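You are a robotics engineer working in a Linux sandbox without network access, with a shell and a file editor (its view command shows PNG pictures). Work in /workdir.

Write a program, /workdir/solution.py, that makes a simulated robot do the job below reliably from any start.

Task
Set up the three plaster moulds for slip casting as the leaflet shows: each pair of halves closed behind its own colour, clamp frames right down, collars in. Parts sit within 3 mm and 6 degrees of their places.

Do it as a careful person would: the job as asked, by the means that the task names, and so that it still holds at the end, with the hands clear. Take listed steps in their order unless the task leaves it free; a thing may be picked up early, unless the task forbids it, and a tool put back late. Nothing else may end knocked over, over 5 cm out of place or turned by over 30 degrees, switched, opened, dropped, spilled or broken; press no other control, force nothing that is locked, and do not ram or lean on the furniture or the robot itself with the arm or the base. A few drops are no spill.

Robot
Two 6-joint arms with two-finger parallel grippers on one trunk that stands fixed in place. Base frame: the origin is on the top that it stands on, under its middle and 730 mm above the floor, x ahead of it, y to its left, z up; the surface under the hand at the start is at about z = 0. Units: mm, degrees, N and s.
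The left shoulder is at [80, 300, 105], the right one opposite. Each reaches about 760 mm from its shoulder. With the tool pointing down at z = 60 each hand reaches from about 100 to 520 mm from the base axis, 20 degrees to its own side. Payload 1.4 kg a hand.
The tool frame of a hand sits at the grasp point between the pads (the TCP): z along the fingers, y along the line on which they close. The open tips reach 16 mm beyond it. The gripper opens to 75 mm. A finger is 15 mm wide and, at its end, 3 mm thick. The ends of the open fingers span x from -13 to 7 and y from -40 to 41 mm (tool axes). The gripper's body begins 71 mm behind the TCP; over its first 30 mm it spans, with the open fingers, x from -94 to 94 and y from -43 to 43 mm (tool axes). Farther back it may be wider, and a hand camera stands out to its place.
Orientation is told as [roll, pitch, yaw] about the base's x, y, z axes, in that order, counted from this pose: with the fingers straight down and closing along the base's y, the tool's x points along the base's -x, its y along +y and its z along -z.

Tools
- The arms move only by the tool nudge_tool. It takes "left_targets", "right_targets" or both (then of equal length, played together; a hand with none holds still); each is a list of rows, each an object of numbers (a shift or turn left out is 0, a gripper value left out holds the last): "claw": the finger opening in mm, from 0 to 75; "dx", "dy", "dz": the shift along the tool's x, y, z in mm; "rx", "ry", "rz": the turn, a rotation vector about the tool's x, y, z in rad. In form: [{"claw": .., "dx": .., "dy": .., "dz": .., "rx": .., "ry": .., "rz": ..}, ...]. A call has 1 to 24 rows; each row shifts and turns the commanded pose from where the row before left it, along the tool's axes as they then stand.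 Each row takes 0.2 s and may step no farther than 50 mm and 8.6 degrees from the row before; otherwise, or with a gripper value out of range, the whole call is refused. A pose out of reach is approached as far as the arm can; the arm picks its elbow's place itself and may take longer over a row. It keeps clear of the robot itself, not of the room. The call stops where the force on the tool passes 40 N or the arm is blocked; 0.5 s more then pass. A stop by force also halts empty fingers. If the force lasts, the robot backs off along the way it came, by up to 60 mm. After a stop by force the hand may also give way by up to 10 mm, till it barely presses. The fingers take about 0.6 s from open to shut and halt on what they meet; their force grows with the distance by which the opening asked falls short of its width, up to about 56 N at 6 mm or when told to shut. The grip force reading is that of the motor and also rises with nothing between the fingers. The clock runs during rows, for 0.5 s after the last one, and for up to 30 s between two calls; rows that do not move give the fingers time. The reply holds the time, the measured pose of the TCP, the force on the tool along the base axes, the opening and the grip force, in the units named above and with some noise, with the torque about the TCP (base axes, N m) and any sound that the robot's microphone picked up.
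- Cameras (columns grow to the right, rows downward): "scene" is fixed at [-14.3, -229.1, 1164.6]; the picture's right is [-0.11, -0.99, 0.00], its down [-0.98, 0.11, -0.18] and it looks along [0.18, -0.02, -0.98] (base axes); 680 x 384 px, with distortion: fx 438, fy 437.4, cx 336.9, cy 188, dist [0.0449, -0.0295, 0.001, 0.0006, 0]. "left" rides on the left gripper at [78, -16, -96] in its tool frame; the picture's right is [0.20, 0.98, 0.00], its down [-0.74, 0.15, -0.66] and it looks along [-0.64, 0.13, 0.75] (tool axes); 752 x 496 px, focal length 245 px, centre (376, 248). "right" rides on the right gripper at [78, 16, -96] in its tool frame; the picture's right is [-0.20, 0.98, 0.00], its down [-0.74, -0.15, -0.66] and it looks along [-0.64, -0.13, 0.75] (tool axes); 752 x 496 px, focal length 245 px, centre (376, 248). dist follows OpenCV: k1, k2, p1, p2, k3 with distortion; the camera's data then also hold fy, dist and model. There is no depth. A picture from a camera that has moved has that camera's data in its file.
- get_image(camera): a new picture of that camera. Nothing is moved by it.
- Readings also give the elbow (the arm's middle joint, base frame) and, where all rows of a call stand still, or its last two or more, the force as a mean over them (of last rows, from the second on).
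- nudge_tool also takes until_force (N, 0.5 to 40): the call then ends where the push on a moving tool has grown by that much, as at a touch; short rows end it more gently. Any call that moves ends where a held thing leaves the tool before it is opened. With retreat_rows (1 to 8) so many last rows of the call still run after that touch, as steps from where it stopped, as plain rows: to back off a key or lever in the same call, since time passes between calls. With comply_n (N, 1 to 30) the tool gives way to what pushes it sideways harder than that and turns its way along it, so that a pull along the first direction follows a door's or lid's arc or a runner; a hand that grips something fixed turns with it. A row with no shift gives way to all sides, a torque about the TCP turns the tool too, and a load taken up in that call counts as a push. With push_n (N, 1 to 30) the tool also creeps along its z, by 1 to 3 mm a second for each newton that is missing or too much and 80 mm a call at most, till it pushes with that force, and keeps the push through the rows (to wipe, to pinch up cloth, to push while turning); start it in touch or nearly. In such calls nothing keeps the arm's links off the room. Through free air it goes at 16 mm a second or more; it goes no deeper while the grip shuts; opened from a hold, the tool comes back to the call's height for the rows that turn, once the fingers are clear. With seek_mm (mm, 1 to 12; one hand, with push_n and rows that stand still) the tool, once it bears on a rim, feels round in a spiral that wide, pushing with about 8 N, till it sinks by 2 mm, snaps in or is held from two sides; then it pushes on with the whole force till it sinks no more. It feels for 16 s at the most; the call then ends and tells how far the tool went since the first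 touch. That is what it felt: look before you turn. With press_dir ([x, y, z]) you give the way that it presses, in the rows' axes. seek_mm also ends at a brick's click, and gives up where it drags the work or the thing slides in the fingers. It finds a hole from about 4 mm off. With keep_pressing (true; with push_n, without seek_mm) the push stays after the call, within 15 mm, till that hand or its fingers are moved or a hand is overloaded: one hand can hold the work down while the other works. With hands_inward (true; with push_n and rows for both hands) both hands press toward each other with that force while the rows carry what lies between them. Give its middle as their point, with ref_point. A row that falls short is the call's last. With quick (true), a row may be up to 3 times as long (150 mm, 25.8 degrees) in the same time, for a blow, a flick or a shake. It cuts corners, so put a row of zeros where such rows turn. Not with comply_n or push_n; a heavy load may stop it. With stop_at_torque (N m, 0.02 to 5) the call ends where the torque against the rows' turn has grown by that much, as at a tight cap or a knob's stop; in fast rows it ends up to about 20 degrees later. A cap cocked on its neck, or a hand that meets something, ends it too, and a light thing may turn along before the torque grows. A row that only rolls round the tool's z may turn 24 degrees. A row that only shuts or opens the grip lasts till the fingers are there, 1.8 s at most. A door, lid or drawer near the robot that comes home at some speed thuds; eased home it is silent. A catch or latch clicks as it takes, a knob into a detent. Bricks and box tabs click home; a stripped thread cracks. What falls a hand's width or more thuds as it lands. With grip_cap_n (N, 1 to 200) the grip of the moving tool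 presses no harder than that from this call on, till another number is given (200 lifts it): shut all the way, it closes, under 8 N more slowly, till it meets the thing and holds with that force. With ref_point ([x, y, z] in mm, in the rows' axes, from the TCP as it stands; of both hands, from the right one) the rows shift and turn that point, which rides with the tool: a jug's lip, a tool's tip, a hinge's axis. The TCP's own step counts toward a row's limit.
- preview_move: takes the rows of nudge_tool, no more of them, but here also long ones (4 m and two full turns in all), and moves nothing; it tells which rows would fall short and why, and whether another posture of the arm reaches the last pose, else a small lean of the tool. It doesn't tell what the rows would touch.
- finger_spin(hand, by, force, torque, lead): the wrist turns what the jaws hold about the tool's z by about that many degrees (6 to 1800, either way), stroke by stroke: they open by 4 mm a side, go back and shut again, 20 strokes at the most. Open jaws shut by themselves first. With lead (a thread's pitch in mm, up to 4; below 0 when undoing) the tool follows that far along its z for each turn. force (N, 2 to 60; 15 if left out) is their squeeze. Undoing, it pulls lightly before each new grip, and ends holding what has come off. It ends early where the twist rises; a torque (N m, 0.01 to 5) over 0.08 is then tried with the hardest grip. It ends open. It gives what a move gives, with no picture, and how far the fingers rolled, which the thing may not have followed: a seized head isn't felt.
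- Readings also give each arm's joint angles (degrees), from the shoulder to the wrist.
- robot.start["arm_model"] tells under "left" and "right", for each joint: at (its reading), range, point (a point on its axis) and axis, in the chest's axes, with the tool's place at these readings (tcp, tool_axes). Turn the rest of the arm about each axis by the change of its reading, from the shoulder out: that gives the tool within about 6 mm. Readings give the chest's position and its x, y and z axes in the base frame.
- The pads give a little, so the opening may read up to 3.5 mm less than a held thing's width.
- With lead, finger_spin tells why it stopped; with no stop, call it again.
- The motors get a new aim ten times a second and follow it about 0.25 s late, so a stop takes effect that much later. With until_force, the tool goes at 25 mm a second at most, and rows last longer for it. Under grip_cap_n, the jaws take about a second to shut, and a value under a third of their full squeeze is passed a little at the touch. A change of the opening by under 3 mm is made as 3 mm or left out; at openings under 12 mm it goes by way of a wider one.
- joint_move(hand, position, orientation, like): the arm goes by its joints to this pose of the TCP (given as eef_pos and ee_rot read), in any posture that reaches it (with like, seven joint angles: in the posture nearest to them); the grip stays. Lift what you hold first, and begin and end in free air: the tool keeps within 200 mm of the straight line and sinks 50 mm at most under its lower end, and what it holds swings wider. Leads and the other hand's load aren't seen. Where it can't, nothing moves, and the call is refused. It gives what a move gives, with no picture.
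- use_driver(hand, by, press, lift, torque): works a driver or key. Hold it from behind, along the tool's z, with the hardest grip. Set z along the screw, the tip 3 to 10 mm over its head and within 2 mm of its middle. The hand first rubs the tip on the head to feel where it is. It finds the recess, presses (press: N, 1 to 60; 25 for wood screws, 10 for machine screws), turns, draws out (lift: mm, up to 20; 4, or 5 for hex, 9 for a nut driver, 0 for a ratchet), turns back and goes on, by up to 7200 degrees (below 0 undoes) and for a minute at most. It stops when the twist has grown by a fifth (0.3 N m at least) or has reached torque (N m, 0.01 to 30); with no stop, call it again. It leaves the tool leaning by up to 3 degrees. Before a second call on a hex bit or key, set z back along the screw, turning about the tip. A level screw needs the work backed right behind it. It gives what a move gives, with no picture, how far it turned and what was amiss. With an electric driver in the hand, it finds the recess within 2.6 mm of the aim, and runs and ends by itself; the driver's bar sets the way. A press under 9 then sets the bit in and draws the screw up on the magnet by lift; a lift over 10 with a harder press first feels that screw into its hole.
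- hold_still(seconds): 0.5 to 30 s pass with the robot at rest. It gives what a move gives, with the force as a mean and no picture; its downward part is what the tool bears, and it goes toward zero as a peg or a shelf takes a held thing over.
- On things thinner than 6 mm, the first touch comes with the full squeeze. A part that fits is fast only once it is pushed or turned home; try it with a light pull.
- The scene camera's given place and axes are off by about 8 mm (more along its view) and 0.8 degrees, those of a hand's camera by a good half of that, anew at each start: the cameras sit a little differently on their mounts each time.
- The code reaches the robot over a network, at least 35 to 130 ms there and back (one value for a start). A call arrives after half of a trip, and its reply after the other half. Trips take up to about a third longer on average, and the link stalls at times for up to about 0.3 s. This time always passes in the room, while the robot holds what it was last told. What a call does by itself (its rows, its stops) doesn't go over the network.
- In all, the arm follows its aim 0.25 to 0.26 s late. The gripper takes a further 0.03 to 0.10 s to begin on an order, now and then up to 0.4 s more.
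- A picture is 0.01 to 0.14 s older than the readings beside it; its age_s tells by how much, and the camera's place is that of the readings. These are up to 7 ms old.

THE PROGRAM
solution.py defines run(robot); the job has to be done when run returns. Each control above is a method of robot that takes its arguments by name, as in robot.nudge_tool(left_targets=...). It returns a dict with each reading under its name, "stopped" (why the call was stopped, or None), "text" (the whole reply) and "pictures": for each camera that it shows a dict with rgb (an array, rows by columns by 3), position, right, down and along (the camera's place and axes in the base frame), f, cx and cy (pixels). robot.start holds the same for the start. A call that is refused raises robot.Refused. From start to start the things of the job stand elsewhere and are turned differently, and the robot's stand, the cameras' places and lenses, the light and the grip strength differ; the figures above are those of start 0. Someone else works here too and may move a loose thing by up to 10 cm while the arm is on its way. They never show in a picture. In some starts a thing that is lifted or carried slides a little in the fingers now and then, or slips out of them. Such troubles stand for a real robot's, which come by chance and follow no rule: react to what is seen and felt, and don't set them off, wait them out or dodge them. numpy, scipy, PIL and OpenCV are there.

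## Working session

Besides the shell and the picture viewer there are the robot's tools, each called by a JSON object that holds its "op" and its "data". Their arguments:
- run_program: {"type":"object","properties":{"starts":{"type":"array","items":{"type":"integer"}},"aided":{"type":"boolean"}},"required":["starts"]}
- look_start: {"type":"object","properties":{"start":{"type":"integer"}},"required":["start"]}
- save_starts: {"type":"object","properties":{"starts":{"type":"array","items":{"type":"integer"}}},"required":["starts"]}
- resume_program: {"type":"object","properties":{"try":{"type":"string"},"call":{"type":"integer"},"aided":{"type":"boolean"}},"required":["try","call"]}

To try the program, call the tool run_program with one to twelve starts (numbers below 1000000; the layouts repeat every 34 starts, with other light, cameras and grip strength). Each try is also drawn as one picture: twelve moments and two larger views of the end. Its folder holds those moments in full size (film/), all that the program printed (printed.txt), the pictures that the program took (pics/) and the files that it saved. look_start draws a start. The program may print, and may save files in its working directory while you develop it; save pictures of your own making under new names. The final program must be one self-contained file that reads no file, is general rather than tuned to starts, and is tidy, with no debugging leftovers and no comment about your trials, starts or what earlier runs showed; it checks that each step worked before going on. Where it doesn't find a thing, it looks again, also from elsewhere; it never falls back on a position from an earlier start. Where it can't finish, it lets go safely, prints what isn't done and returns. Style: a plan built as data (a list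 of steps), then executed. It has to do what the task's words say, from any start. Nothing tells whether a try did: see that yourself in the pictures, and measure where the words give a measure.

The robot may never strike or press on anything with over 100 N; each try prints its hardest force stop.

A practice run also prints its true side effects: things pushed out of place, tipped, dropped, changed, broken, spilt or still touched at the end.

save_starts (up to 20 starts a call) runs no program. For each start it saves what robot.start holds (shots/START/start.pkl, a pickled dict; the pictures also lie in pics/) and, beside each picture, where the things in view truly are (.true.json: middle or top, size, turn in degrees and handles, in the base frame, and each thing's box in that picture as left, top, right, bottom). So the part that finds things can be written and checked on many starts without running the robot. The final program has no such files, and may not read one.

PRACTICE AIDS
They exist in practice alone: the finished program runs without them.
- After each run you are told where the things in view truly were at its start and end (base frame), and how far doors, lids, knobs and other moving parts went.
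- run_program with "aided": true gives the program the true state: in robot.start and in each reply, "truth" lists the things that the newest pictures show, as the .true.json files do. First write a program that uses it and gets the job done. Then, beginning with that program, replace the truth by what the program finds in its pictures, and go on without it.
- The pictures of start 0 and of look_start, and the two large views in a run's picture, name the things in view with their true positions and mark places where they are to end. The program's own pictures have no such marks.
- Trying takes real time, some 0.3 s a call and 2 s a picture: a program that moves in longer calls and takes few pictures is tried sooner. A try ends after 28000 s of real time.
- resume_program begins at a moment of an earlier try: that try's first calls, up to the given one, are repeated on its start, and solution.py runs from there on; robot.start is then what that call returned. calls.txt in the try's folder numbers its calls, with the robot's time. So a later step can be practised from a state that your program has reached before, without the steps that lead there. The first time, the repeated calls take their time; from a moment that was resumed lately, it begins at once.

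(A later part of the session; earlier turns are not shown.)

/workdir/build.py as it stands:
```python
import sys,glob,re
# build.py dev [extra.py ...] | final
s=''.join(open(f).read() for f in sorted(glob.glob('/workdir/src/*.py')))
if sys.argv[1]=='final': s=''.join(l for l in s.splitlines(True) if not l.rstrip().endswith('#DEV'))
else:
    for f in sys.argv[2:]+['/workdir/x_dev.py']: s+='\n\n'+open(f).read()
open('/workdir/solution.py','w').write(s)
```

{"op": "run_program", "data": {"starts": [272,274,276,277,278,279,280,281,282,283,292,304], "aided": true}}

```text
start 272: the program ran to its end; ended at 1082 s after 784 calls; force stops 0; side effects: none; picture: runs/027_start272/film.png
truly, at the start (base frame, mm): casting bed middle [108.0, -158.0, 17.0], turned 169.0 degrees; mould foot middle [104.0, -34.0, 17.0], turned 43.0 degrees; short mould half middle [196.0, -37.0, 32.0], turned -105.0 degrees; short mould half middle [285.0, -539.0, 32.0], turned -91.0 degrees; clamp frame middle [184.0, -578.0, 17.0], turned -91.0 degrees; pouring collar middle [385.0, -131.0, 22.0], turned 4.0 degrees; mould foot middle [170.0, -659.0, 18.0], turned 78.0 degrees; tall mould half middle [192.0, -464.0, 44.0], turned -72.0 degrees; tall mould half middle [260.0, 139.0, 44.0], turned 10.0 degrees; clamp frame middle [386.0, -492.0, 17.0], turned -91.0 degrees; pouring collar middle [394.0, 23.0, 22.0], turned -91.0 degrees; mould foot middle [178.0, 159.0, 19.0], turned 15.0 degrees; medium mould half middle [308.0, -645.0, 38.0], turned 33.0 degrees; medium mould half middle [294.0, 43.0, 38.0], turned -91.0 degrees; clamp frame middle [384.0, -587.0, 17.0], turned -91.0 degrees; pouring collar middle [377.0, 111.0, 22.0], turned -68.0 degrees
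truly, at the end (base frame, mm): casting bed middle [107.0, -158.0, 17.0], turned 170.0 degrees; mould foot middle [209.0, -179.0, 36.0], turned -10.0 degrees; short mould half middle [195.0, -177.0, 64.0], turned 169.0 degrees; short mould half middle [220.0, -182.0, 66.0], turned -11.0 degrees; clamp frame middle [207.0, -180.0, 74.0], turned 79.0 degrees; pouring collar middle [-1.0, -143.0, 95.0], turned 79.0 degrees; mould foot middle [2.0, -142.0, 25.0], turned 80.0 degrees; tall mould half middle [116.0, -163.0, 73.0], turned -10.0 degrees; tall mould half middle [91.0, -158.0, 71.0], turned 170.0 degrees; clamp frame middle [0.0, -143.0, 76.0], turned -10.0 degrees; pouring collar middle [102.0, -161.0, 112.0], turned -83.0 degrees; mould foot middle [106.0, -160.0, 31.0], turned -100.0 degrees; medium mould half middle [-12.0, -140.0, 60.0], turned 170.0 degrees; medium mould half middle [12.0, -145.0, 61.0], turned -10.0 degrees; clamp frame middle [102.0, -161.0, 93.0], turned -9.0 degrees; pouring collar middle [207.0, -179.0, 93.0], turned -27.0 degrees
All three moulds are set up.

start 274: the program ran to its end; ended at 1163 s after 835 calls; force stops 0; side effects: none; picture: runs/027_start274/film.png
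truly, at the start (base frame, mm): casting bed middle [243.0, 45.0, 18.0], turned 6.0 degrees; mould foot middle [260.0, 215.0, 21.0], turned 141.0 degrees; short mould half middle [166.0, 159.0, 29.0], turned -57.0 degrees; short mould half middle [266.0, -266.0, 32.0], turned 169.0 degrees; clamp frame middle [249.0, -345.0, 17.0], turned -90.0 degrees; pouring collar middle [469.0, 107.0, 22.0], turned 59.0 degrees; mould foot middle [187.0, -245.0, 21.0], turned -116.0 degrees; tall mould half middle [150.0, -375.0, 39.0], turned 67.0 degrees; tall mould half middle [334.0, 425.0, 14.0], turned -113.0 degrees; clamp frame middle [464.0, -271.0, 17.0], turned 105.0 degrees; pouring collar middle [450.0, 259.0, 22.0], turned -90.0 degrees; mould foot middle [197.0, 329.0, 21.0], turned 147.0 degrees; medium mould half middle [285.0, -447.0, 29.0], turned -127.0 degrees; medium mould half middle [552.0, 382.0, 15.0], turned -164.0 degrees; clamp frame middle [449.0, -351.0, 17.0], turned -90.0 degrees; pouring collar middle [446.0, 345.0, 22.0], turned -156.0 degrees
truly, at the end (base frame, mm): casting bed middle [243.0, 45.0, 18.0], turned 6.0 degrees; short mould half middle [126.0, 34.0, 61.0], turned -173.0 degrees; clamp frame middle [243.0, 48.0, 94.0], turned 95.0 degrees; pouring collar middle [348.0, 58.0, 101.0], turned 40.0 degrees; mould foot middle [348.0, 58.0, 32.0], turned 6.0 degrees; tall mould half middle [256.0, 49.0, 73.0], turned 6.0 degrees; tall mould half middle [231.0, 46.0, 73.0], turned -174.0 degrees; clamp frame middle [139.0, 35.0, 70.0], turned -174.0 degrees; pouring collar middle [244.0, 47.0, 113.0], turned -113.0 degrees; medium mould half middle [334.0, 58.0, 67.0], turned -174.0 degrees; medium mould half middle [360.0, 59.0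, 67.0], turned 6.0 degrees; clamp frame middle [347.0, 59.0, 82.0], turned 6.0 degrees; pouring collar middle [138.0, 36.0, 89.0], turned 77.0 degrees; rust red t-shirt middle [307.0, -597.0, 44.0], its own corners (two of the hem, then the upper outer ends) [[213.0, -605.0, 3.0], [317.0, -579.0, 2.0], [226.0, -726.0, 12.0], [238.0, -538.0, 1.0]], the middle of its top edge [417.0, -629.0, 5.0], 12% lying open
All three moulds are set up.

start 276: the program ran to its end; ended at 1135 s after 866 calls; force stops 0; side effects: none; picture: runs/027_start276/film.png
truly, at the start (base frame, mm): casting bed middle [287.0, 85.0, 18.0], turned -173.0 degrees; mould foot middle [183.0, 330.0, 19.0], turned -136.0 degrees; short mould half middle [133.0, 201.0, 23.0], turned -133.0 degrees; short mould half middle [75.0, -99.0, 23.0], turned -101.0 degrees; clamp frame middle [255.0, -230.0, 17.0], turned -90.0 degrees; pouring collar middle [466.0, 231.0, 22.0], turned 145.0 degrees; mould foot middle [165.0, -262.0, 17.0], turned -106.0 degrees; tall mould half middle [293.0, -369.0, 35.0], turned -79.0 degrees; tall mould half middle [351.0, 496.0, 44.0], turned -36.0 degrees; clamp frame middle [455.0, -140.0, 17.0], turned -90.0 degrees; pouring collar middle [455.0, 375.0, 22.0], turned -90.0 degrees; medium mould half middle [412.0, -358.0, 29.0], turned -97.0 degrees; medium mould half middle [301.0, 357.0, 38.0], turned 6.0 degrees; clamp frame middle [455.0, -235.0, 17.0], turned -90.0 degrees; pouring collar middle [447.0, 459.0, 22.0], turned 103.0 degrees; mould parts board middle [355.0, 100.0, 5.0], turned -90.0 degrees
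truly, at the end (base frame, mm): casting bed middle [287.0, 85.0, 18.0], turned -173.0 degrees; mould foot middle [183.0, 69.0, 31.0], turned 7.0 degrees; short mould half middle [377.0, 94.0, 61.0], turned -172.0 degrees; short mould half middle [404.0, 97.0, 61.0], turned 8.0 degrees; clamp frame middle [390.0, 96.0, 70.0], turned -82.0 degrees; pouring collar middle [392.0, 95.0, 89.0], turned 79.0 degrees; mould foot middle [288.0, 82.0, 31.0], turned -83.0 degrees; tall mould half middle [275.0, 82.0, 73.0], turned -176.0 degrees; tall mould half middle [300.0, 84.0, 73.0], turned 5.0 degrees; clamp frame middle [287.0, 83.0, 94.0], turned 4.0 degrees; pouring collar middle [182.0, 69.0, 101.0], turned 97.0 degrees; mould foot middle [391.0, 95.0, 32.0], turned -173.0 degrees; medium mould half middle [170.0, 67.0, 67.0], turned -173.0 degrees; medium mould half middle [196.0, 70.0, 67.0], turned 7.0 degrees; clamp frame middle [182.0, 69.0, 82.0], turned 7.0 degrees; pouring collar middle [287.0, 82.0, 113.0], turned 137.0 degrees
All three moulds are set up.

start 277: the program ran to its end; ended at 1128 s after 834 calls; force stops 0; side effects: none; picture: runs/027_start277/film.png
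truly, at the start (base frame, mm): casting bed middle [271.0, 62.0, 18.0], turned -81.0 degrees; mould foot middle [168.0, 284.0, 17.0], turned 37.0 degrees; short mould half middle [355.0, 284.0, 32.0], turned 90.0 degrees; short mould half middle [377.0, -260.0, 32.0], turned 29.0 degrees; clamp frame middle [275.0, -286.0, 17.0], turned -171.0 degrees; pouring collar middle [465.0, 257.0, 22.0], turned -96.0 degrees; mould foot middle [244.0, -165.0, 21.0], turned 160.0 degrees; tall mould half middle [72.0, -157.0, 35.0], turned 48.0 degrees; tall mould half middle [355.0, 401.0, 44.0], turned -90.0 degrees; clamp frame middle [455.0, -190.0, 17.0], turned -90.0 degrees; pouring collar middle [455.0, 325.0, 22.0], turned -90.0 degrees; mould foot middle [230.0, 445.0, 21.0], turned 28.0 degrees; medium mould half middle [316.0, -423.0, 29.0], turned -107.0 degrees; medium mould half middle [355.0, 343.0, 38.0], turned -90.0 degrees; clamp frame middle [455.0, -285.0, 17.0], turned -90.0 degrees; pouring collar middle [458.0, 418.0, 22.0], turned 33.0 degrees
truly, at the end (base frame, mm): casting bed middle [271.0, 62.0, 18.0], turned -81.0 degrees; short mould half middle [254.0, 178.0, 61.0], turned 100.0 degrees; short mould half middle [259.0, 153.0, 61.0], turned -80.0 degrees; clamp frame middle [274.0, 62.0, 94.0], turned 10.0 degrees; pouring collar middle [292.0, -42.0, 101.0], turned -129.0 degrees; mould foot middle [291.0, -42.0, 32.0], turned 99.0 degrees; tall mould half middle [276.0, 49.0, 73.0], turned -80.0 degrees; tall mould half middle [272.0, 74.0, 73.0], turned 100.0 degrees; clamp frame middle [256.0, 166.0, 70.0], turned 100.0 degrees; pouring collar middle [275.0, 62.0, 113.0], turned -62.0 degrees; medium mould half middle [293.0, -54.0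, 67.0], turned -81.0 degrees; medium mould half middle [289.0, -30.0, 67.0], turned 99.0 degrees; clamp frame middle [291.0, -42.0, 82.0], turned -81.0 degrees; pouring collar middle [257.0, 166.0, 89.0], turned 2.0 degrees; rust red t-shirt middle [307.0, -547.0, 44.0], its own corners (two of the hem, then the upper outer ends) [[213.0, -555.0, 3.0], [317.0, -529.0, 2.0], [226.0, -676.0, 12.0], [238.0, -488.0, 1.0]], the middle of its top edge [417.0, -579.0, 5.0], 12% lying open
All three moulds are set up.

start 278: the program ran to its end; ended at 1415 s after 998 calls; force stops 0; side effects: none; picture: runs/027_start278/film.png
truly, at the start (base frame, mm): casting bed middle [276.0, -39.0, 18.0], turned -24.0 degrees; mould foot middle [54.0, 145.0, 12.0], turned -6.0 degrees; short mould half middle [355.0, 234.0, 32.0], turned 90.0 degrees; short mould half middle [210.0, -427.0, 15.0], turned 84.0 degrees; clamp frame middle [255.0, -330.0, 17.0], turned -90.0 degrees; pouring collar middle [468.0, 119.0, 22.0], turned -32.0 degrees; tall mould half middle [363.0, -449.0, 35.0], turned 57.0 degrees; tall mould half middle [355.0, 351.0, 44.0], turned -90.0 degrees; clamp frame middle [455.0, -240.0, 17.0], turned -90.0 degrees; pouring collar middle [455.0, 275.0, 22.0], turned -90.0 degrees; mould foot middle [253.0, 408.0, 19.0], turned 97.0 degrees; medium mould half middle [363.0, -297.0, 38.0], turned 77.0 degrees; medium mould half middle [355.0, 293.0, 38.0], turned -90.0 degrees; clamp frame middle [455.0, -335.0, 17.0], turned -90.0 degrees; pouring collar middle [466.0, 343.0, 22.0], turned 28.0 degrees; mould parts board middle [355.0, 0.0, 5.0], turned -90.0 degrees
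truly, at the end (base frame, mm): casting bed middle [277.0, -39.0, 18.0], turned -24.0 degrees; mould foot middle [182.0, 5.0, 31.0], turned 156.0 degrees; short mould half middle [170.0, 10.0, 61.0], turned 158.0 degrees; short mould half middle [194.0, 1.0, 61.0], turned -24.0 degrees; clamp frame middle [182.0, 6.0, 70.0], turned -113.0 degrees; pouring collar middle [279.0, -37.0, 113.0], turned -85.0 degrees; mould foot middle [278.0, -37.0, 31.0], turned -114.0 degrees; tall mould half middle [267.0, -32.0, 73.0], turned 157.0 degrees; tall mould half middle [291.0, -41.0, 73.0], turned -23.0 degrees; clamp frame middle [375.0, -79.0, 82.0], turned 66.0 degrees; pouring collar middle [376.0, -80.0, 101.0], turned -24.0 degrees; mould foot middle [374.0, -79.0, 32.0], turned 65.0 degrees; medium mould half middle [363.0, -75.0, 67.0], turned 156.0 degrees; medium mould half middle [387.0, -85.0, 67.0], turned -24.0 degrees; clamp frame middle [280.0, -36.0, 94.0], turned -23.0 degrees; pouring collar middle [183.0, 6.0, 89.0], turned 82.0 degrees
All three moulds are set up.

start 279: the program ran to its end; ended at 981 s after 727 calls; force stops 0; side effects: none; picture: runs/027_start279/film.png
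truly, at the start (base frame, mm): casting bed middle [209.0, -5.0, 18.0], turned 50.0 degrees; mould foot middle [199.0, 211.0, 21.0], turned 11.0 degrees; short mould half middle [355.0, 234.0, 32.0], turned 90.0 degrees; short mould half middle [355.0, -289.0, 32.0], turned -90.0 degrees; clamp frame middle [255.0, -330.0, 17.0], turned -90.0 degrees; pouring collar middle [455.0, 200.0, 22.0], turned -90.0 degrees; mould foot middle [206.0, -228.0, 21.0], turned 62.0 degrees; tall mould half middle [354.0, -380.0, 44.0], turned -16.0 degrees; tall mould half middle [298.0, 370.0, 44.0], turned -8.0 degrees; clamp frame middle [455.0, -240.0, 17.0], turned -90.0 degrees; pouring collar middle [455.0, 275.0, 22.0], turned -90.0 degrees; mould foot middle [173.0, 380.0, 18.0], turned 47.0 degrees; medium mould half middle [226.0, -422.0, 34.0], turned 0.0 degrees; medium mould half middle [355.0, 293.0, 38.0], turned -90.0 degrees; clamp frame middle [455.0, -335.0, 17.0], turned -90.0 degrees; pouring collar middle [455.0, 350.0, 22.0], turned -90.0 degrees
truly, at the end (base frame, mm): casting bed middle [209.0, -5.0, 18.0], turned 50.0 degrees; mould foot middle [275.0, 77.0, 32.0], turned 50.0 degrees; short mould half middle [147.0, -71.0, 61.0], turned 50.0 degrees; short mould half middle [131.0, -93.0, 61.0], turned -130.0 degrees; clamp frame middle [139.0, -82.0, 70.0], turned -130.0 degrees; pouring collar middle [275.0, 77.0, 101.0], turned -113.0 degrees; mould foot middle [208.0, -3.0, 31.0], turned 139.0 degrees; tall mould half middle [216.0, 7.0, 73.0], turned 51.0 degrees; tall mould half middle [200.0, -13.0, 73.0], turned -129.0 degrees; clamp frame middle [274.0, 77.0, 82.0], turned -41.0 degrees; pouring collar middle [208.0, -4.0, 113.0],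 turned -111.0 degrees; mould foot middle [139.0, -83.0, 31.0], turned 50.0 degrees; medium mould half middle [283.0, 87.0, 67.0], turned 49.0 degrees; medium mould half middle [266.0, 67.0, 67.0], turned -131.0 degrees; clamp frame middle [207.0, -3.0, 94.0], turned -39.0 degrees; pouring collar middle [139.0, -83.0, 89.0], turned -81.0 degrees
All three moulds are set up.

start 280: the program ran to its end; ended at 1178 s after 891 calls; force stops 0; side effects: none; picture: runs/027_start280/film.png
truly, at the start (base frame, mm): casting bed middle [230.0, 2.0, 18.0], turned 171.0 degrees; mould foot middle [-9.0, 137.0, 12.0], turned 5.0 degrees; short mould half middle [227.0, 255.0, 32.0], turned 153.0 degrees; short mould half middle [212.0, -367.0, 29.0], turned -129.0 degrees; clamp frame middle [205.0, -280.0, 17.0], turned -90.0 degrees; pouring collar middle [419.0, 153.0, 22.0], turned -34.0 degrees; tall mould half middle [305.0, -176.0, 44.0], turned 90.0 degrees; tall mould half middle [305.0, 401.0, 44.0], turned -90.0 degrees; clamp frame middle [405.0, -190.0, 17.0], turned -90.0 degrees; pouring collar middle [420.0, 327.0, 22.0], turned 170.0 degrees; medium mould half middle [305.0, -256.0, 38.0], turned -134.0 degrees; medium mould half middle [305.0, 343.0, 38.0], turned -90.0 degrees; clamp frame middle [427.0, -289.0, 17.0], turned -143.0 degrees; pouring collar middle [405.0, 400.0, 22.0], turned -90.0 degrees; mould parts board middle [305.0, 50.0, 5.0], turned -90.0 degrees; rust red t-shirt middle [257.0, -547.0, 44.0], its own corners (two of the hem, then the upper outer ends) [[163.0, -555.0, 3.0], [267.0, -529.0, 2.0], [176.0, -676.0, 12.0], [188.0, -488.0, 1.0]], the middle of its top edge [367.0, -579.0, 5.0], 12% lying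 open
truly, at the end (base frame, mm): casting bed middle [231.0, 2.0, 18.0], turned 171.0 degrees; mould foot middle [334.0, -18.0, 32.0], turned 81.0 degrees; short mould half middle [320.0, -15.0, 61.0], turned 172.0 degrees; short mould half middle [346.0, -20.0, 61.0], turned -8.0 degrees; clamp frame middle [126.0, 15.0, 82.0], turned 81.0 degrees; pouring collar middle [334.0, -18.0, 89.0], turned -135.0 degrees; mould foot middle [230.0, -1.0, 31.0], turned -9.0 degrees; tall mould half middle [243.0, -3.0, 73.0], turned -8.0 degrees; tall mould half middle [217.0, 1.0, 73.0], turned 172.0 degrees; clamp frame middle [230.0, -1.0, 94.0], turned -8.0 degrees; pouring collar middle [126.0, 15.0, 101.0], turned -170.0 degrees; mould foot middle [126.0, 16.0, 31.0], turned 171.0 degrees; medium mould half middle [114.0, 18.0, 67.0], turned 171.0 degrees; medium mould half middle [139.0, 14.0, 67.0], turned -9.0 degrees; clamp frame middle [333.0, -17.0, 70.0], turned -8.0 degrees; pouring collar middle [231.0, -2.0, 113.0], turned -128.0 degrees
All three moulds are set up.

start 281: the program ran to its end; ended at 1010 s after 760 calls; force stops 0; side effects: none; picture: runs/027_start281/film.png
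truly, at the start (base frame, mm): casting bed middle [282.0, 10.0, 18.0], turned -5.0 degrees; mould foot middle [166.0, 201.0, 16.0], turned 92.0 degrees; short mould half middle [355.0, 284.0, 32.0], turned 90.0 degrees; short mould half middle [355.0, -259.0, 32.0], turned -2.0 degrees; clamp frame middle [255.0, -280.0, 17.0], turned -90.0 degrees; pouring collar middle [471.0, 262.0, 22.0], turned 147.0 degrees; mould foot middle [176.0, -174.0, 18.0], turned 140.0 degrees; tall mould half middle [154.0, -385.0, 35.0], turned -161.0 degrees; tall mould half middle [372.0, 432.0, 44.0], turned 6.0 degrees; clamp frame middle [455.0, -190.0, 17.0], turned -90.0 degrees; pouring collar middle [450.0, 388.0, 22.0], turned 96.0 degrees; mould foot middle [197.0, 392.0, 21.0], turned -1.0 degrees; medium mould half middle [396.0, -370.0, 34.0], turned 49.0 degrees; medium mould half middle [355.0, 343.0, 38.0], turned -90.0 degrees; clamp frame middle [455.0, -285.0, 17.0], turned -90.0 degrees; pouring collar middle [458.0, 461.0, 13.0], turned -166.0 degrees
truly, at the end (base frame, mm): casting bed middle [282.0, 10.0, 18.0], turned -5.0 degrees; mould foot middle [178.0, 22.0, 31.0], turned 85.0 degrees; short mould half middle [165.0, 24.0, 61.0], turned 175.0 degrees; short mould half middle [190.0, 22.0, 61.0], turned -5.0 degrees; clamp frame middle [177.0, 22.0, 70.0], turned 85.0 degrees; pouring collar middle [387.0, 4.0, 101.0], turned 71.0 degrees; mould foot middle [387.0, 4.0, 32.0], turned -95.0 degrees; tall mould half middle [294.0, 12.0, 73.0], turned -5.0 degrees; tall mould half middle [270.0, 14.0, 73.0], turned 175.0 degrees; clamp frame middle [282.0, 13.0, 94.0], turned -5.0 degrees; pouring collar middle [178.0, 22.0, 89.0], turned 86.0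 degrees; mould foot middle [282.0, 13.0, 31.0], turned -95.0 degrees; medium mould half middle [399.0, 3.0, 67.0], turned -4.0 degrees; medium mould half middle [374.0, 5.0, 67.0], turned 176.0 degrees; clamp frame middle [387.0, 4.0, 82.0], turned -5.0 degrees; pouring collar middle [282.0, 12.0, 113.0], turned 37.0 degrees
All three moulds are set up.

start 282: the program ran to its end; ended at 1134 s after 811 calls; force stops 0; side effects: none; picture: runs/027_start282/film.png
truly, at the start (base frame, mm): casting bed middle [265.0, -51.0, 18.0], turned -161.0 degrees; mould foot middle [315.0, 235.0, 21.0], turned 89.0 degrees; short mould half middle [165.0, 151.0, 28.0], turned -130.0 degrees; short mould half middle [170.0, -376.0, 29.0], turned -126.0 degrees; clamp frame middle [255.0, -330.0, 17.0], turned -90.0 degrees; pouring collar middle [446.0, 157.0, 22.0], turned -60.0 degrees; mould foot middle [349.0, -443.0, 12.0], turned -66.0 degrees; tall mould half middle [230.0, -222.0, 44.0], turned -97.0 degrees; tall mould half middle [568.0, 343.0, 15.0], turned -157.0 degrees; clamp frame middle [455.0, -240.0, 17.0], turned -90.0 degrees; pouring collar middle [455.0, 275.0, 22.0], turned -90.0 degrees; mould foot middle [257.0, 388.0, 21.0], turned -130.0 degrees; medium mould half middle [372.0, -240.0, 38.0], turned 133.0 degrees; medium mould half middle [309.0, 302.0, 38.0], turned -89.0 degrees; clamp frame middle [455.0, -335.0, 17.0], turned -90.0 degrees; pouring collar middle [440.0, 384.0, 22.0], turned 147.0 degrees
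truly, at the end (base frame, mm): casting bed middle [265.0, -51.0, 18.0], turned -161.0 degrees; mould foot middle [366.0, -21.0, 32.0], turned 109.0 degrees; short mould half middle [377.0, -16.0, 61.0], turned 19.0 degrees; short mould half middle [353.0, -25.0, 61.0], turned -161.0 degrees; clamp frame middle [366.0, -20.0, 70.0], turned 109.0 degrees; pouring collar middle [167.0, -89.0, 101.0], turned -161.0 degrees; mould foot middle [166.0, -88.0, 31.0], turned -71.0 degrees; tall mould half middle [279.0, -50.0, 73.0], turned 20.0 degrees; tall mould half middle [254.0, -60.0, 73.0], turned -160.0 degrees; clamp frame middle [266.0, -54.0, 94.0], turned -70.0 degrees; pouring collar middle [267.0, -55.0, 113.0], turned -132.0 degrees; mould foot middle [267.0, -55.0, 31.0], turned 19.0 degrees; medium mould half middle [155.0, -93.0, 67.0], turned -161.0 degrees; medium mould half middle [178.0, -85.0, 67.0], turned 19.0 degrees; clamp frame middle [167.0, -89.0, 82.0], turned -70.0 degrees; pouring collar middle [366.0, -20.0, 89.0], turned 33.0 degrees
All three moulds are set up.

start 283: the program ran to its end; ended at 1214 s after 840 calls; force stops 0; side effects: none; picture: runs/027_start283/film.png
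truly, at the start (base frame, mm): casting bed middle [286.0, -53.0, 18.0], turned 87.0 degrees; mould foot middle [163.0, 75.0, 17.0], turned 170.0 degrees; short mould half middle [82.0, 126.0, 23.0], turned 23.0 degrees; short mould half middle [366.0, -299.0, 32.0], turned 15.0 degrees; clamp frame middle [253.0, -326.0, 17.0], turned -90.0 degrees; pouring collar middle [451.0, 205.0, 22.0], turned -90.0 degrees; mould foot middle [169.0, -252.0, 17.0], turned 157.0 degrees; tall mould half middle [219.0, -453.0, 15.0], turned 78.0 degrees; tall mould half middle [350.0, 356.0, 44.0], turned -90.0 degrees; clamp frame middle [453.0, -235.0, 17.0], turned -90.0 degrees; pouring collar middle [450.0, 280.0, 22.0], turned -90.0 degrees; mould foot middle [177.0, 356.0, 19.0], turned 101.0 degrees; medium mould half middle [322.0, -435.0, 15.0], turned 95.0 degrees; medium mould half middle [350.0, 298.0, 38.0], turned -90.0 degrees; clamp frame middle [453.0, -330.0, 17.0], turned -90.0 degrees; pouring collar middle [442.0, 370.0, 22.0], turned 33.0 degrees
truly, at the end (base frame, mm): casting bed middle [286.0, -53.0, 18.0], turned 87.0 degrees; mould foot middle [278.0, -157.0, 32.0], turned -93.0 degrees; short mould half middle [279.0, -145.0, 61.0], turned 87.0 degrees; short mould half middle [277.0, -171.0, 61.0], turned -93.0 degrees; clamp frame middle [288.0, 52.0, 82.0], turned 88.0 degrees; pouring collar middle [287.0, 53.0, 101.0], turned -135.0 degrees; mould foot middle [289.0, 52.0, 32.0], turned -2.0 degrees; tall mould half middle [283.0, -41.0, 73.0], turned 88.0 degrees; tall mould half middle [282.0, -66.0, 73.0], turned -92.0 degrees; clamp frame middle [277.0, -158.0, 70.0], turned -94.0 degrees; pouring collar middle [278.0, -158.0,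 89.0], turned 151.0 degrees; mould foot middle [283.0, -53.0, 31.0], turned -93.0 degrees; medium mould half middle [288.0, 65.0, 67.0], turned 88.0 degrees; medium mould half middle [288.0, 39.0, 67.0], turned -92.0 degrees; clamp frame middle [282.0, -53.0, 94.0], turned -2.0 degrees; pouring collar middle [283.0, -53.0, 113.0], turned 61.0 degrees
All three moulds are set up.

start 292: the program ran to its end; ended at 1278 s after 952 calls; force stops 0; side effects: none; picture: runs/027_start292/film.png
truly, at the start (base frame, mm): casting bed middle [245.0, 6.0, 18.0], turned -164.0 degrees; mould foot middle [267.0, 206.0, 21.0], turned -55.0 degrees; short mould half middle [72.0, 153.0, 23.0], turned -147.0 degrees; short mould half middle [323.0, -269.0, 32.0], turned -56.0 degrees; clamp frame middle [228.0, -348.0, 17.0], turned -91.0 degrees; pouring collar middle [441.0, 177.0, 22.0], turned -91.0 degrees; mould foot middle [143.0, -235.0, 17.0], turned -100.0 degrees; tall mould half middle [405.0, -476.0, 15.0], turned 145.0 degrees; tall mould half middle [316.0, 350.0, 44.0], turned 109.0 degrees; clamp frame middle [431.0, -263.0, 17.0], turned -91.0 degrees; pouring collar middle [443.0, 252.0, 22.0], turned -91.0 degrees; mould foot middle [166.0, 316.0, 18.0], turned 150.0 degrees; medium mould half middle [282.0, -449.0, 34.0], turned 159.0 degrees; medium mould half middle [349.0, 260.0, 38.0], turned -33.0 degrees; clamp frame middle [424.0, -337.0, 17.0], turned -93.0 degrees; pouring collar middle [435.0, 375.0, 22.0], turned 10.0 degrees
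truly, at the end (base frame, mm): casting bed middle [245.0, 6.0, 18.0], turned -164.0 degrees; mould foot middle [245.0, 3.0, 31.0], turned 106.0 degrees; short mould half middle [334.0, 27.0, 61.0], turned -164.0 degrees; short mould half middle [359.0, 34.0, 61.0], turned 15.0 degrees; clamp frame middle [245.0, 2.0, 94.0], turned 16.0 degrees; pouring collar middle [246.0, 2.0, 113.0], turned -118.0 degrees; mould foot middle [144.0, -27.0, 31.0], turned 106.0 degrees; tall mould half middle [234.0, -1.0, 73.0], turned -164.0 degrees; tall mould half middle [258.0, 6.0, 73.0], turned 16.0 degrees; clamp frame middle [143.0, -27.0, 82.0], turned -164.0 degrees; pouring collar middle [346.0, 32.0, 89.0], turned 75.0 degrees; mould foot middle [347.0, 31.0, 32.0], turned 16.0 degrees; medium mould half middle [131.0, -30.0, 67.0], turned -164.0 degrees; medium mould half middle [156.0, -23.0, 67.0], turned 16.0 degrees; clamp frame middle [347.0, 32.0, 70.0], turned -164.0 degrees; pouring collar middle [145.0, -26.0, 101.0], turned -123.0 degrees
All three moulds are set up.

start 304: the program ran to its end; ended at 1309 s after 931 calls; force stops 0; side effects: none; picture: runs/027_start304/film.png
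truly, at the start (base frame, mm): casting bed middle [280.0, 24.0, 18.0], turned 40.0 degrees; mould foot middle [255.0, 235.0, 21.0], turned -90.0 degrees; short mould half middle [355.0, 234.0, 32.0], turned 90.0 degrees; short mould half middle [231.0, -425.0, 28.0], turned 124.0 degrees; pouring collar middle [455.0, 200.0, 22.0], turned -90.0 degrees; mould foot middle [224.0, -196.0, 21.0], turned -154.0 degrees; tall mould half middle [355.0, -226.0, 44.0], turned 90.0 degrees; tall mould half middle [352.0, 391.0, 44.0], turned -117.0 degrees; clamp frame middle [455.0, -240.0, 17.0], turned -90.0 degrees; pouring collar middle [455.0, 275.0, 22.0], turned -90.0 degrees; mould foot middle [244.0, 384.0, 21.0], turned -120.0 degrees; medium mould half middle [396.0, -453.0, 29.0], turned 176.0 degrees; medium mould half middle [355.0, 293.0, 38.0], turned -90.0 degrees; clamp frame middle [455.0, -335.0, 17.0], turned -90.0 degrees; pouring collar middle [455.0, 350.0, 22.0], turned -90.0 degrees; mould parts board middle [355.0, 0.0, 5.0], turned -90.0 degrees
truly, at the end (base frame, mm): casting bed middle [280.0, 24.0, 18.0], turned 40.0 degrees; mould foot middle [278.0, 26.0, 31.0], turned -50.0 degrees; short mould half middle [208.0, -33.0, 61.0], turned 41.0 degrees; short mould half middle [189.0, -49.0, 61.0], turned -140.0 degrees; clamp frame middle [359.0, 94.0, 82.0], turned 41.0 degrees; pouring collar middle [359.0, 94.0, 101.0], turned -79.0 degrees; mould foot middle [198.0, -41.0, 32.0], turned -140.0 degrees; tall mould half middle [288.0, 34.0, 73.0], turned 40.0 degrees; tall mould half middle [269.0, 18.0, 73.0], turned -140.0 degrees; clamp frame middle [278.0, 27.0, 94.0], turned -50.0 degrees; pouring collar middle [278.0, 26.0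, 113.0], turned -62.0 degrees; mould foot middle [358.0, 93.0, 32.0], turned -50.0 degrees; medium mould half middle [368.0, 102.0, 67.0], turned 41.0 degrees; medium mould half middle [349.0, 85.0, 67.0], turned -140.0 degrees; clamp frame middle [199.0, -40.0, 70.0], turned -50.0 degrees; pouring collar middle [198.0, -41.0, 89.0], turned -79.0 degrees
All three moulds are set up.
```

```bash
cd /workdir; export OMP_NUM_THREADS=1 OPENBLAS_NUM_THREADS=1; python t_end.py 027 2>&1 | tail -40; grep "== TROUBLE" runs/027_*/log.txt | cut -c1-200
```

```text
027_start272 tilt -3.0 gL(1.0 0.9)=1.4 gcollar(-0.1 1.2)=1.2 rcollar(-1.1 0.1)=1.1 rframe(-0.3 1.1)=1.1 gframe(-0.1 1.1)=1.1
027_start274 tilt 0.0 rframe(0.5 -2.1)=2.2 rL(-0.0 -1.7)=1.7 bcollar(1.2 -1.1)=1.6 rR(0.2 -1.4)=1.4 gR(0.3 -1.3)=1.3
027_start276 tilt -0.0 rR(2.1 -0.7)=2.2 rframe(1.4 -1.1)=1.8 bR(-0.2 -1.5)=1.5 gframe(1.2 -0.1)=1.2 gcollar(1.2 -0.1)=1.2
027_start277 tilt 0.0 gcollar(1.0 1.0)=1.4 gL(1.2 -0.1)=1.2 rL(0.3 -1.1)=1.2 bcollar(0.6 1.0)=1.1 bR(1.1 -0.1)=1.1
027_start278 tilt 0.0 gcollar(2.1 -0.9)=2.3 gR(1.7 -1.0)=2.0 bframe(1.5 1.0)=1.8 gL(0.7 -1.6)=1.7 bR(1.1 0.9)=1.4
027_start279 tilt 0.0 rR(2.1 1.4)=2.5 bcollar(0.1 -1.6)=1.6 bL(0.6 -1.2)=1.4 bR(1.2 -0.6)=1.4 bfoot(0.9 -0.9)=1.3
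027_start280 tilt -0.0 rR(1.9 -0.7)=2.0 rframe(1.3 -0.7)=1.5 gframe(0.7 1.1)=1.3 gcollar(0.7 1.1)=1.3 bR(1.2 0.2)=1.2
027_start281 tilt 0.0 rR(-0.2 1.1)=1.1 bcollar(-0.2 -1.0)=1.0 rL(-0.3 0.9)=0.9 bR(-0.7 0.0)=0.7 rframe(-0.6 -0.1)=0.6
027_start282 tilt -0.0 bR(0.8 1.9)=2.1 gframe(0.0 1.9)=1.9 gcollar(0.0 1.9)=1.9 gL(0.8 1.7)=1.9 gR(0.2 1.8)=1.8
027_start283 tilt 0.0 gcollar(0.9 1.6)=1.8 gR(0.4 1.2)=1.3 bframe(-0.2 1.0)=1.0 bR(-0.7 0.6)=0.9 rR(0.3 -0.8)=0.9
027_start292 tilt -0.0 gframe(2.1 0.7)=2.3 gR(2.0 0.3)=2.0 rR(1.2 1.2)=1.7 gfoot(1.2 1.0)=1.5 rL(0.2 1.4)=1.4
027_start304 tilt 0.0 rframe(1.8 -0.1)=1.8 rL(0.9 -0.5)=1.0 gfoot(-0.9 -0.2)=0.9 rR(0.7 -0.5)=0.9 bframe(0.4 0.6)=0.7
runs/027_start274/log.txt:== TROUBLE the frame is not where it was
runs/027_start274/log.txt:== TROUBLE the frame is not where it was
runs/027_start278/log.txt:== TROUBLE the frame is not where it was
runs/027_start278/log.txt:== TROUBLE the frame of the red mould does not go in
runs/027_start279/log.txt:== TROUBLE the red half is not where it was
runs/027_start280/log.txt:== TROUBLE the foot of the red mould does not go in
runs/027_start281/log.txt:== TROUBLE the collar is not where it was
runs/027_start282/log.txt:== TROUBLE the foot is not where it was
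runs/027_start282/log.txt:== TROUBLE the left arm was stopped: stopped in row 6 (left hand): the held thing left the tool; the commanded pose is now the measured one
runs/027_start283/log.txt:== TROUBLE the green half is not where it was
runs/027_start283/log.txt:== TROUBLE the left arm was stopped: stopped in row 7 (left hand): the held thing left the tool; the commanded pose is now the measured one
runs/027_start292/log.txt:== TROUBLE the right arm was stopped: out of reach
runs/027_start304/log.txt:== TROUBLE the red half is not where it was
runs/027_start304/log.txt:== TROUBLE the right arm was stopped: out of reach
```

```bash
cd /workdir; python build.py final && python lint.py; wc -l solution.py; grep -n "DEV\|log(\|truth\|open(\|imwrite\|pickle" solution.py | head; cat t_end.py
```

```text
unused local drum turns
unused local square outward
unused local pair_shape turn
unused local gripper_solids opening
unused local gripper_solids side
unused local visible_edges turn
unused local track pixels
unused local track across
unused local preview count
unused local drive stride
unused local drive first
unused local robot_solids ball
unused local lambda light
unused local lambda light
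unused local lambda light
unused local palette tints
unused local inward board
unused local inward spot
unused local identify near
unused local identify reach
unused local identify anchor
unused local ways_to_lie colour
unused local grips width
unused local grips heights
unused local grips middle
unused local grips offsets
unused local overhang shape
unused local __init__ without
unused local lay_out_stops now
unused local aloft inward
unused local aloft out
unused local leaflet_steps base
unused local mould colour
unused local strays back
unused local strays bounds
unused local misfit step
unused local misfit seen
unused local candidates shapes
unused local run trouble
unused top: ['half_shape', 'pair_shape', 'run']
unused methods: []
long lines: []
2673 solution.py
390:        red, green, blue = np.moveaxis(np.log(image + 6), 2, 0)
# t_end.py RUNprefix: true final offsets from the nominal places (bed axes; bed fitted to the feet's and the bed's own truth)
import sys,glob,pickle,numpy as np
for r in sorted(glob.glob(f'/workdir/runs/{sys.argv[1]}*')):
    d=pickle.load(open(r+'/log.pkl','rb'));T=d['truth'];last={}
    if not T or 'set up' not in open(r+'/printed.txt').read(): continue
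    bed=next(t for k in sorted(T,reverse=True) for t in T[k] if t['name']=='casting bed')
    a=np.radians(bed['yaw']);R=np.array([[np.cos(a),np.sin(a),0],[-np.sin(a),np.cos(a),0],[0,0,1]])
    for n in sorted(T)[-14:]:
        for t in T[n]:
            p=R@(np.array(t['centre'])-bed['centre'])-[0,3,0];k=int(np.clip(round(p[0]/105),-1,1))
            if t['name']!='casting bed' and 'board' not in t['name'] and abs(p[0])<150 and abs(p[1])<20:
                nm=t['name'].split()[-1];nm=nm if nm!='half' else 'LR'[int(p[0]-105*k>0)];last[k,nm]=p-[105*k+12.5*{'L':-1,'R':1}.get(nm,0),0,0]
    if len(last)<15: print(r[-12:],'only',len(last))
    s=(last[1,'foot'][2]-last[-1,'foot'][2])/210 if (1,'foot') in last and (-1,'foot') in last else 0;s*=abs(s)>.02
    yaw=np.mean([last[1,'foot'][1]-last[-1,'foot'][1]])/210 if (1,'foot') in last and (-1,'foot') in last else 0;yaw=np.clip(yaw,-.0087,.0087)
    out=[]
    for (k,nm),p in sorted(last.items()):
        e=np.array([p[0]+s*p[2],p[1]-105*k*yaw]);out.append((np.hypot(*e),'%s%s(%.1f %.1f)'%('rbg'[k+1],nm,*e)))
    print(r[-12:],'tilt %.1f'%np.degrees(s),' '.join('%s=%.1f'%(o[1],o[0]) for o in sorted(out)[::-1][:5]))
```

```bash
cd /workdir; sed -n 1,60p solution.py; echo ......; grep -n -i "trial\|start [0-9]\|earlier\|tries\|debug\|todo\|hack\|tuned\|showed\|layout\|practice\|runs" solution.py | head -30; grep -n "print(" solution.py
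```

```text
"""Sets up three plaster moulds on the casting bed, in the leaflet's order.

The hand cameras find every part by fitting its known shape to the edges in their
pictures. The same fits tell where the hands truly are, so each grasp and each
placement is steered by sight and checked by sight afterwards.
Units are mm and radians; a pose is a 4 x 4 matrix.
"""
import contextlib
import functools
import itertools
import math
from dataclasses import dataclass, field, replace

import cv2
import numpy as np
from scipy.spatial import ConvexHull
from scipy.spatial.transform import Rotation

DEG = math.pi / 180
X, Y, Z = np.eye(3)
TOOL_DOWN = np.diag([-1.0, 1.0, -1.0])
HANDS = ("left", "right")


# ---------------------------------------------------------------- poses

def norm(v):
    return float(np.linalg.norm(v))


def unit(v):
    v = np.asarray(v, float)
    return v / np.maximum(np.linalg.norm(v, axis=-1, keepdims=True), 1e-12)


def skew(v):
    return np.array([[0, -v[2], v[1]], [v[2], 0, -v[0]], [-v[1], v[0], 0.0]])


def rot(vector):
    return cv2.Rodrigues(np.asarray(vector, float))[0]


def rotvec(matrix):
    v = np.array([matrix[2, 1] - matrix[1, 2], matrix[0, 2] - matrix[2, 0], matrix[1, 0] - matrix[0, 1]]) / 2
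    sine, cosine = math.sqrt(v @ v), (matrix[0, 0] + matrix[1, 1] + matrix[2, 2] - 1) / 2
    if cosine < -0.99:
        return Rotation.from_matrix(matrix[:3, :3]).as_rotvec()
    return v * (math.atan2(sine, cosine) / sine) if sine > 1e-12 else v


def pose(place=(0, 0, 0), turn=None):
    matrix = np.eye(4)
    matrix[:3, 3] = place
    if turn is not None:
        matrix[:3, :3] = turn
    return matrix


def inv(matrix):
......
269:    """Origin under the middle pocket; x runs from the red pocket to the green one, the marks lie toward -y."""
555:        tries = [picture.slide(shape, stepped(seen, step - across @ step), 3 + 4 * sway, hiders)
557:        start = max(tries, key=lambda t: t[0])[1]
566:    tries = [picture.slide(shape, shifted(seen, depth * Z), 26) for depth in range(-15, 16, 3)]
567:    fit = fit_shape(picture, shape, max(tries, key=lambda t: t[0])[1], prior, reaches=(5, 3, 2, 2))
922:        tries = [] if slack is None else [(arm.link, [3, 4, 5]), (arm.link, [1, 3, 4, 5])]
924:        for q, joints in [*tries, (fresh if np.isfinite(fresh).all() else arm.link, list(range(6)))]:
1227:            tries = [view.slide(shape, back @ ground @ resting(shape, up, yaw * DEG, anchor), reach, near)
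1229:            scores = np.array([score for score, _ in tries])
1233:                starts.append((scores[i] + head_start, Guess(shape, view.camera @ tries[i][1], doubt, ground[2, 3])))
1597:    """The way that comes nearest to straight up and still runs along the pads."""
1809:    tries = [pose(place - swing[:, 0] * (out - min(out, max(170, out * inward)) + nearer),
1812:    postures = linkage.solve(np.array(tries))
1882:    fits: str = ""            # the earlier stage that it is lined up with
1887:    tries: tuple = ()         # how much farther from the camera each try at that is aimed, as distance shows least
1907:        [Step("foot", c, FOOT_SHAPE, FLOOR, depth=6, play=1, tries=(0, 0, 0.6, -0.6, 0)) for c in POCKETS],
1912:              depth=SHOULDER, play=0.75, tries=(0, -1.3, 1.3)) for c in POCKETS],
1914:              depth=SPIGOT, play=1, tries=(0, -1.3, 1.3, 0, -2.3)) for c in POCKETS],
2129:    def align(self, goal, within, watched, tries=4):
2131:        for _ in range(tries):
2298:        """Stands the load on its foot; where it comes down too far off, lifts it and tries again."""
2326:    def insert(self, goal, depth, watched, tries):
2329:        for aside in np.outer(tries, far):
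2584:        elif not hands.insert(goal, step.depth, watched, step.tries):
2669:        print(f"Not done: {', '.join(undone)}." if undone else "All three moulds are set up.")
```

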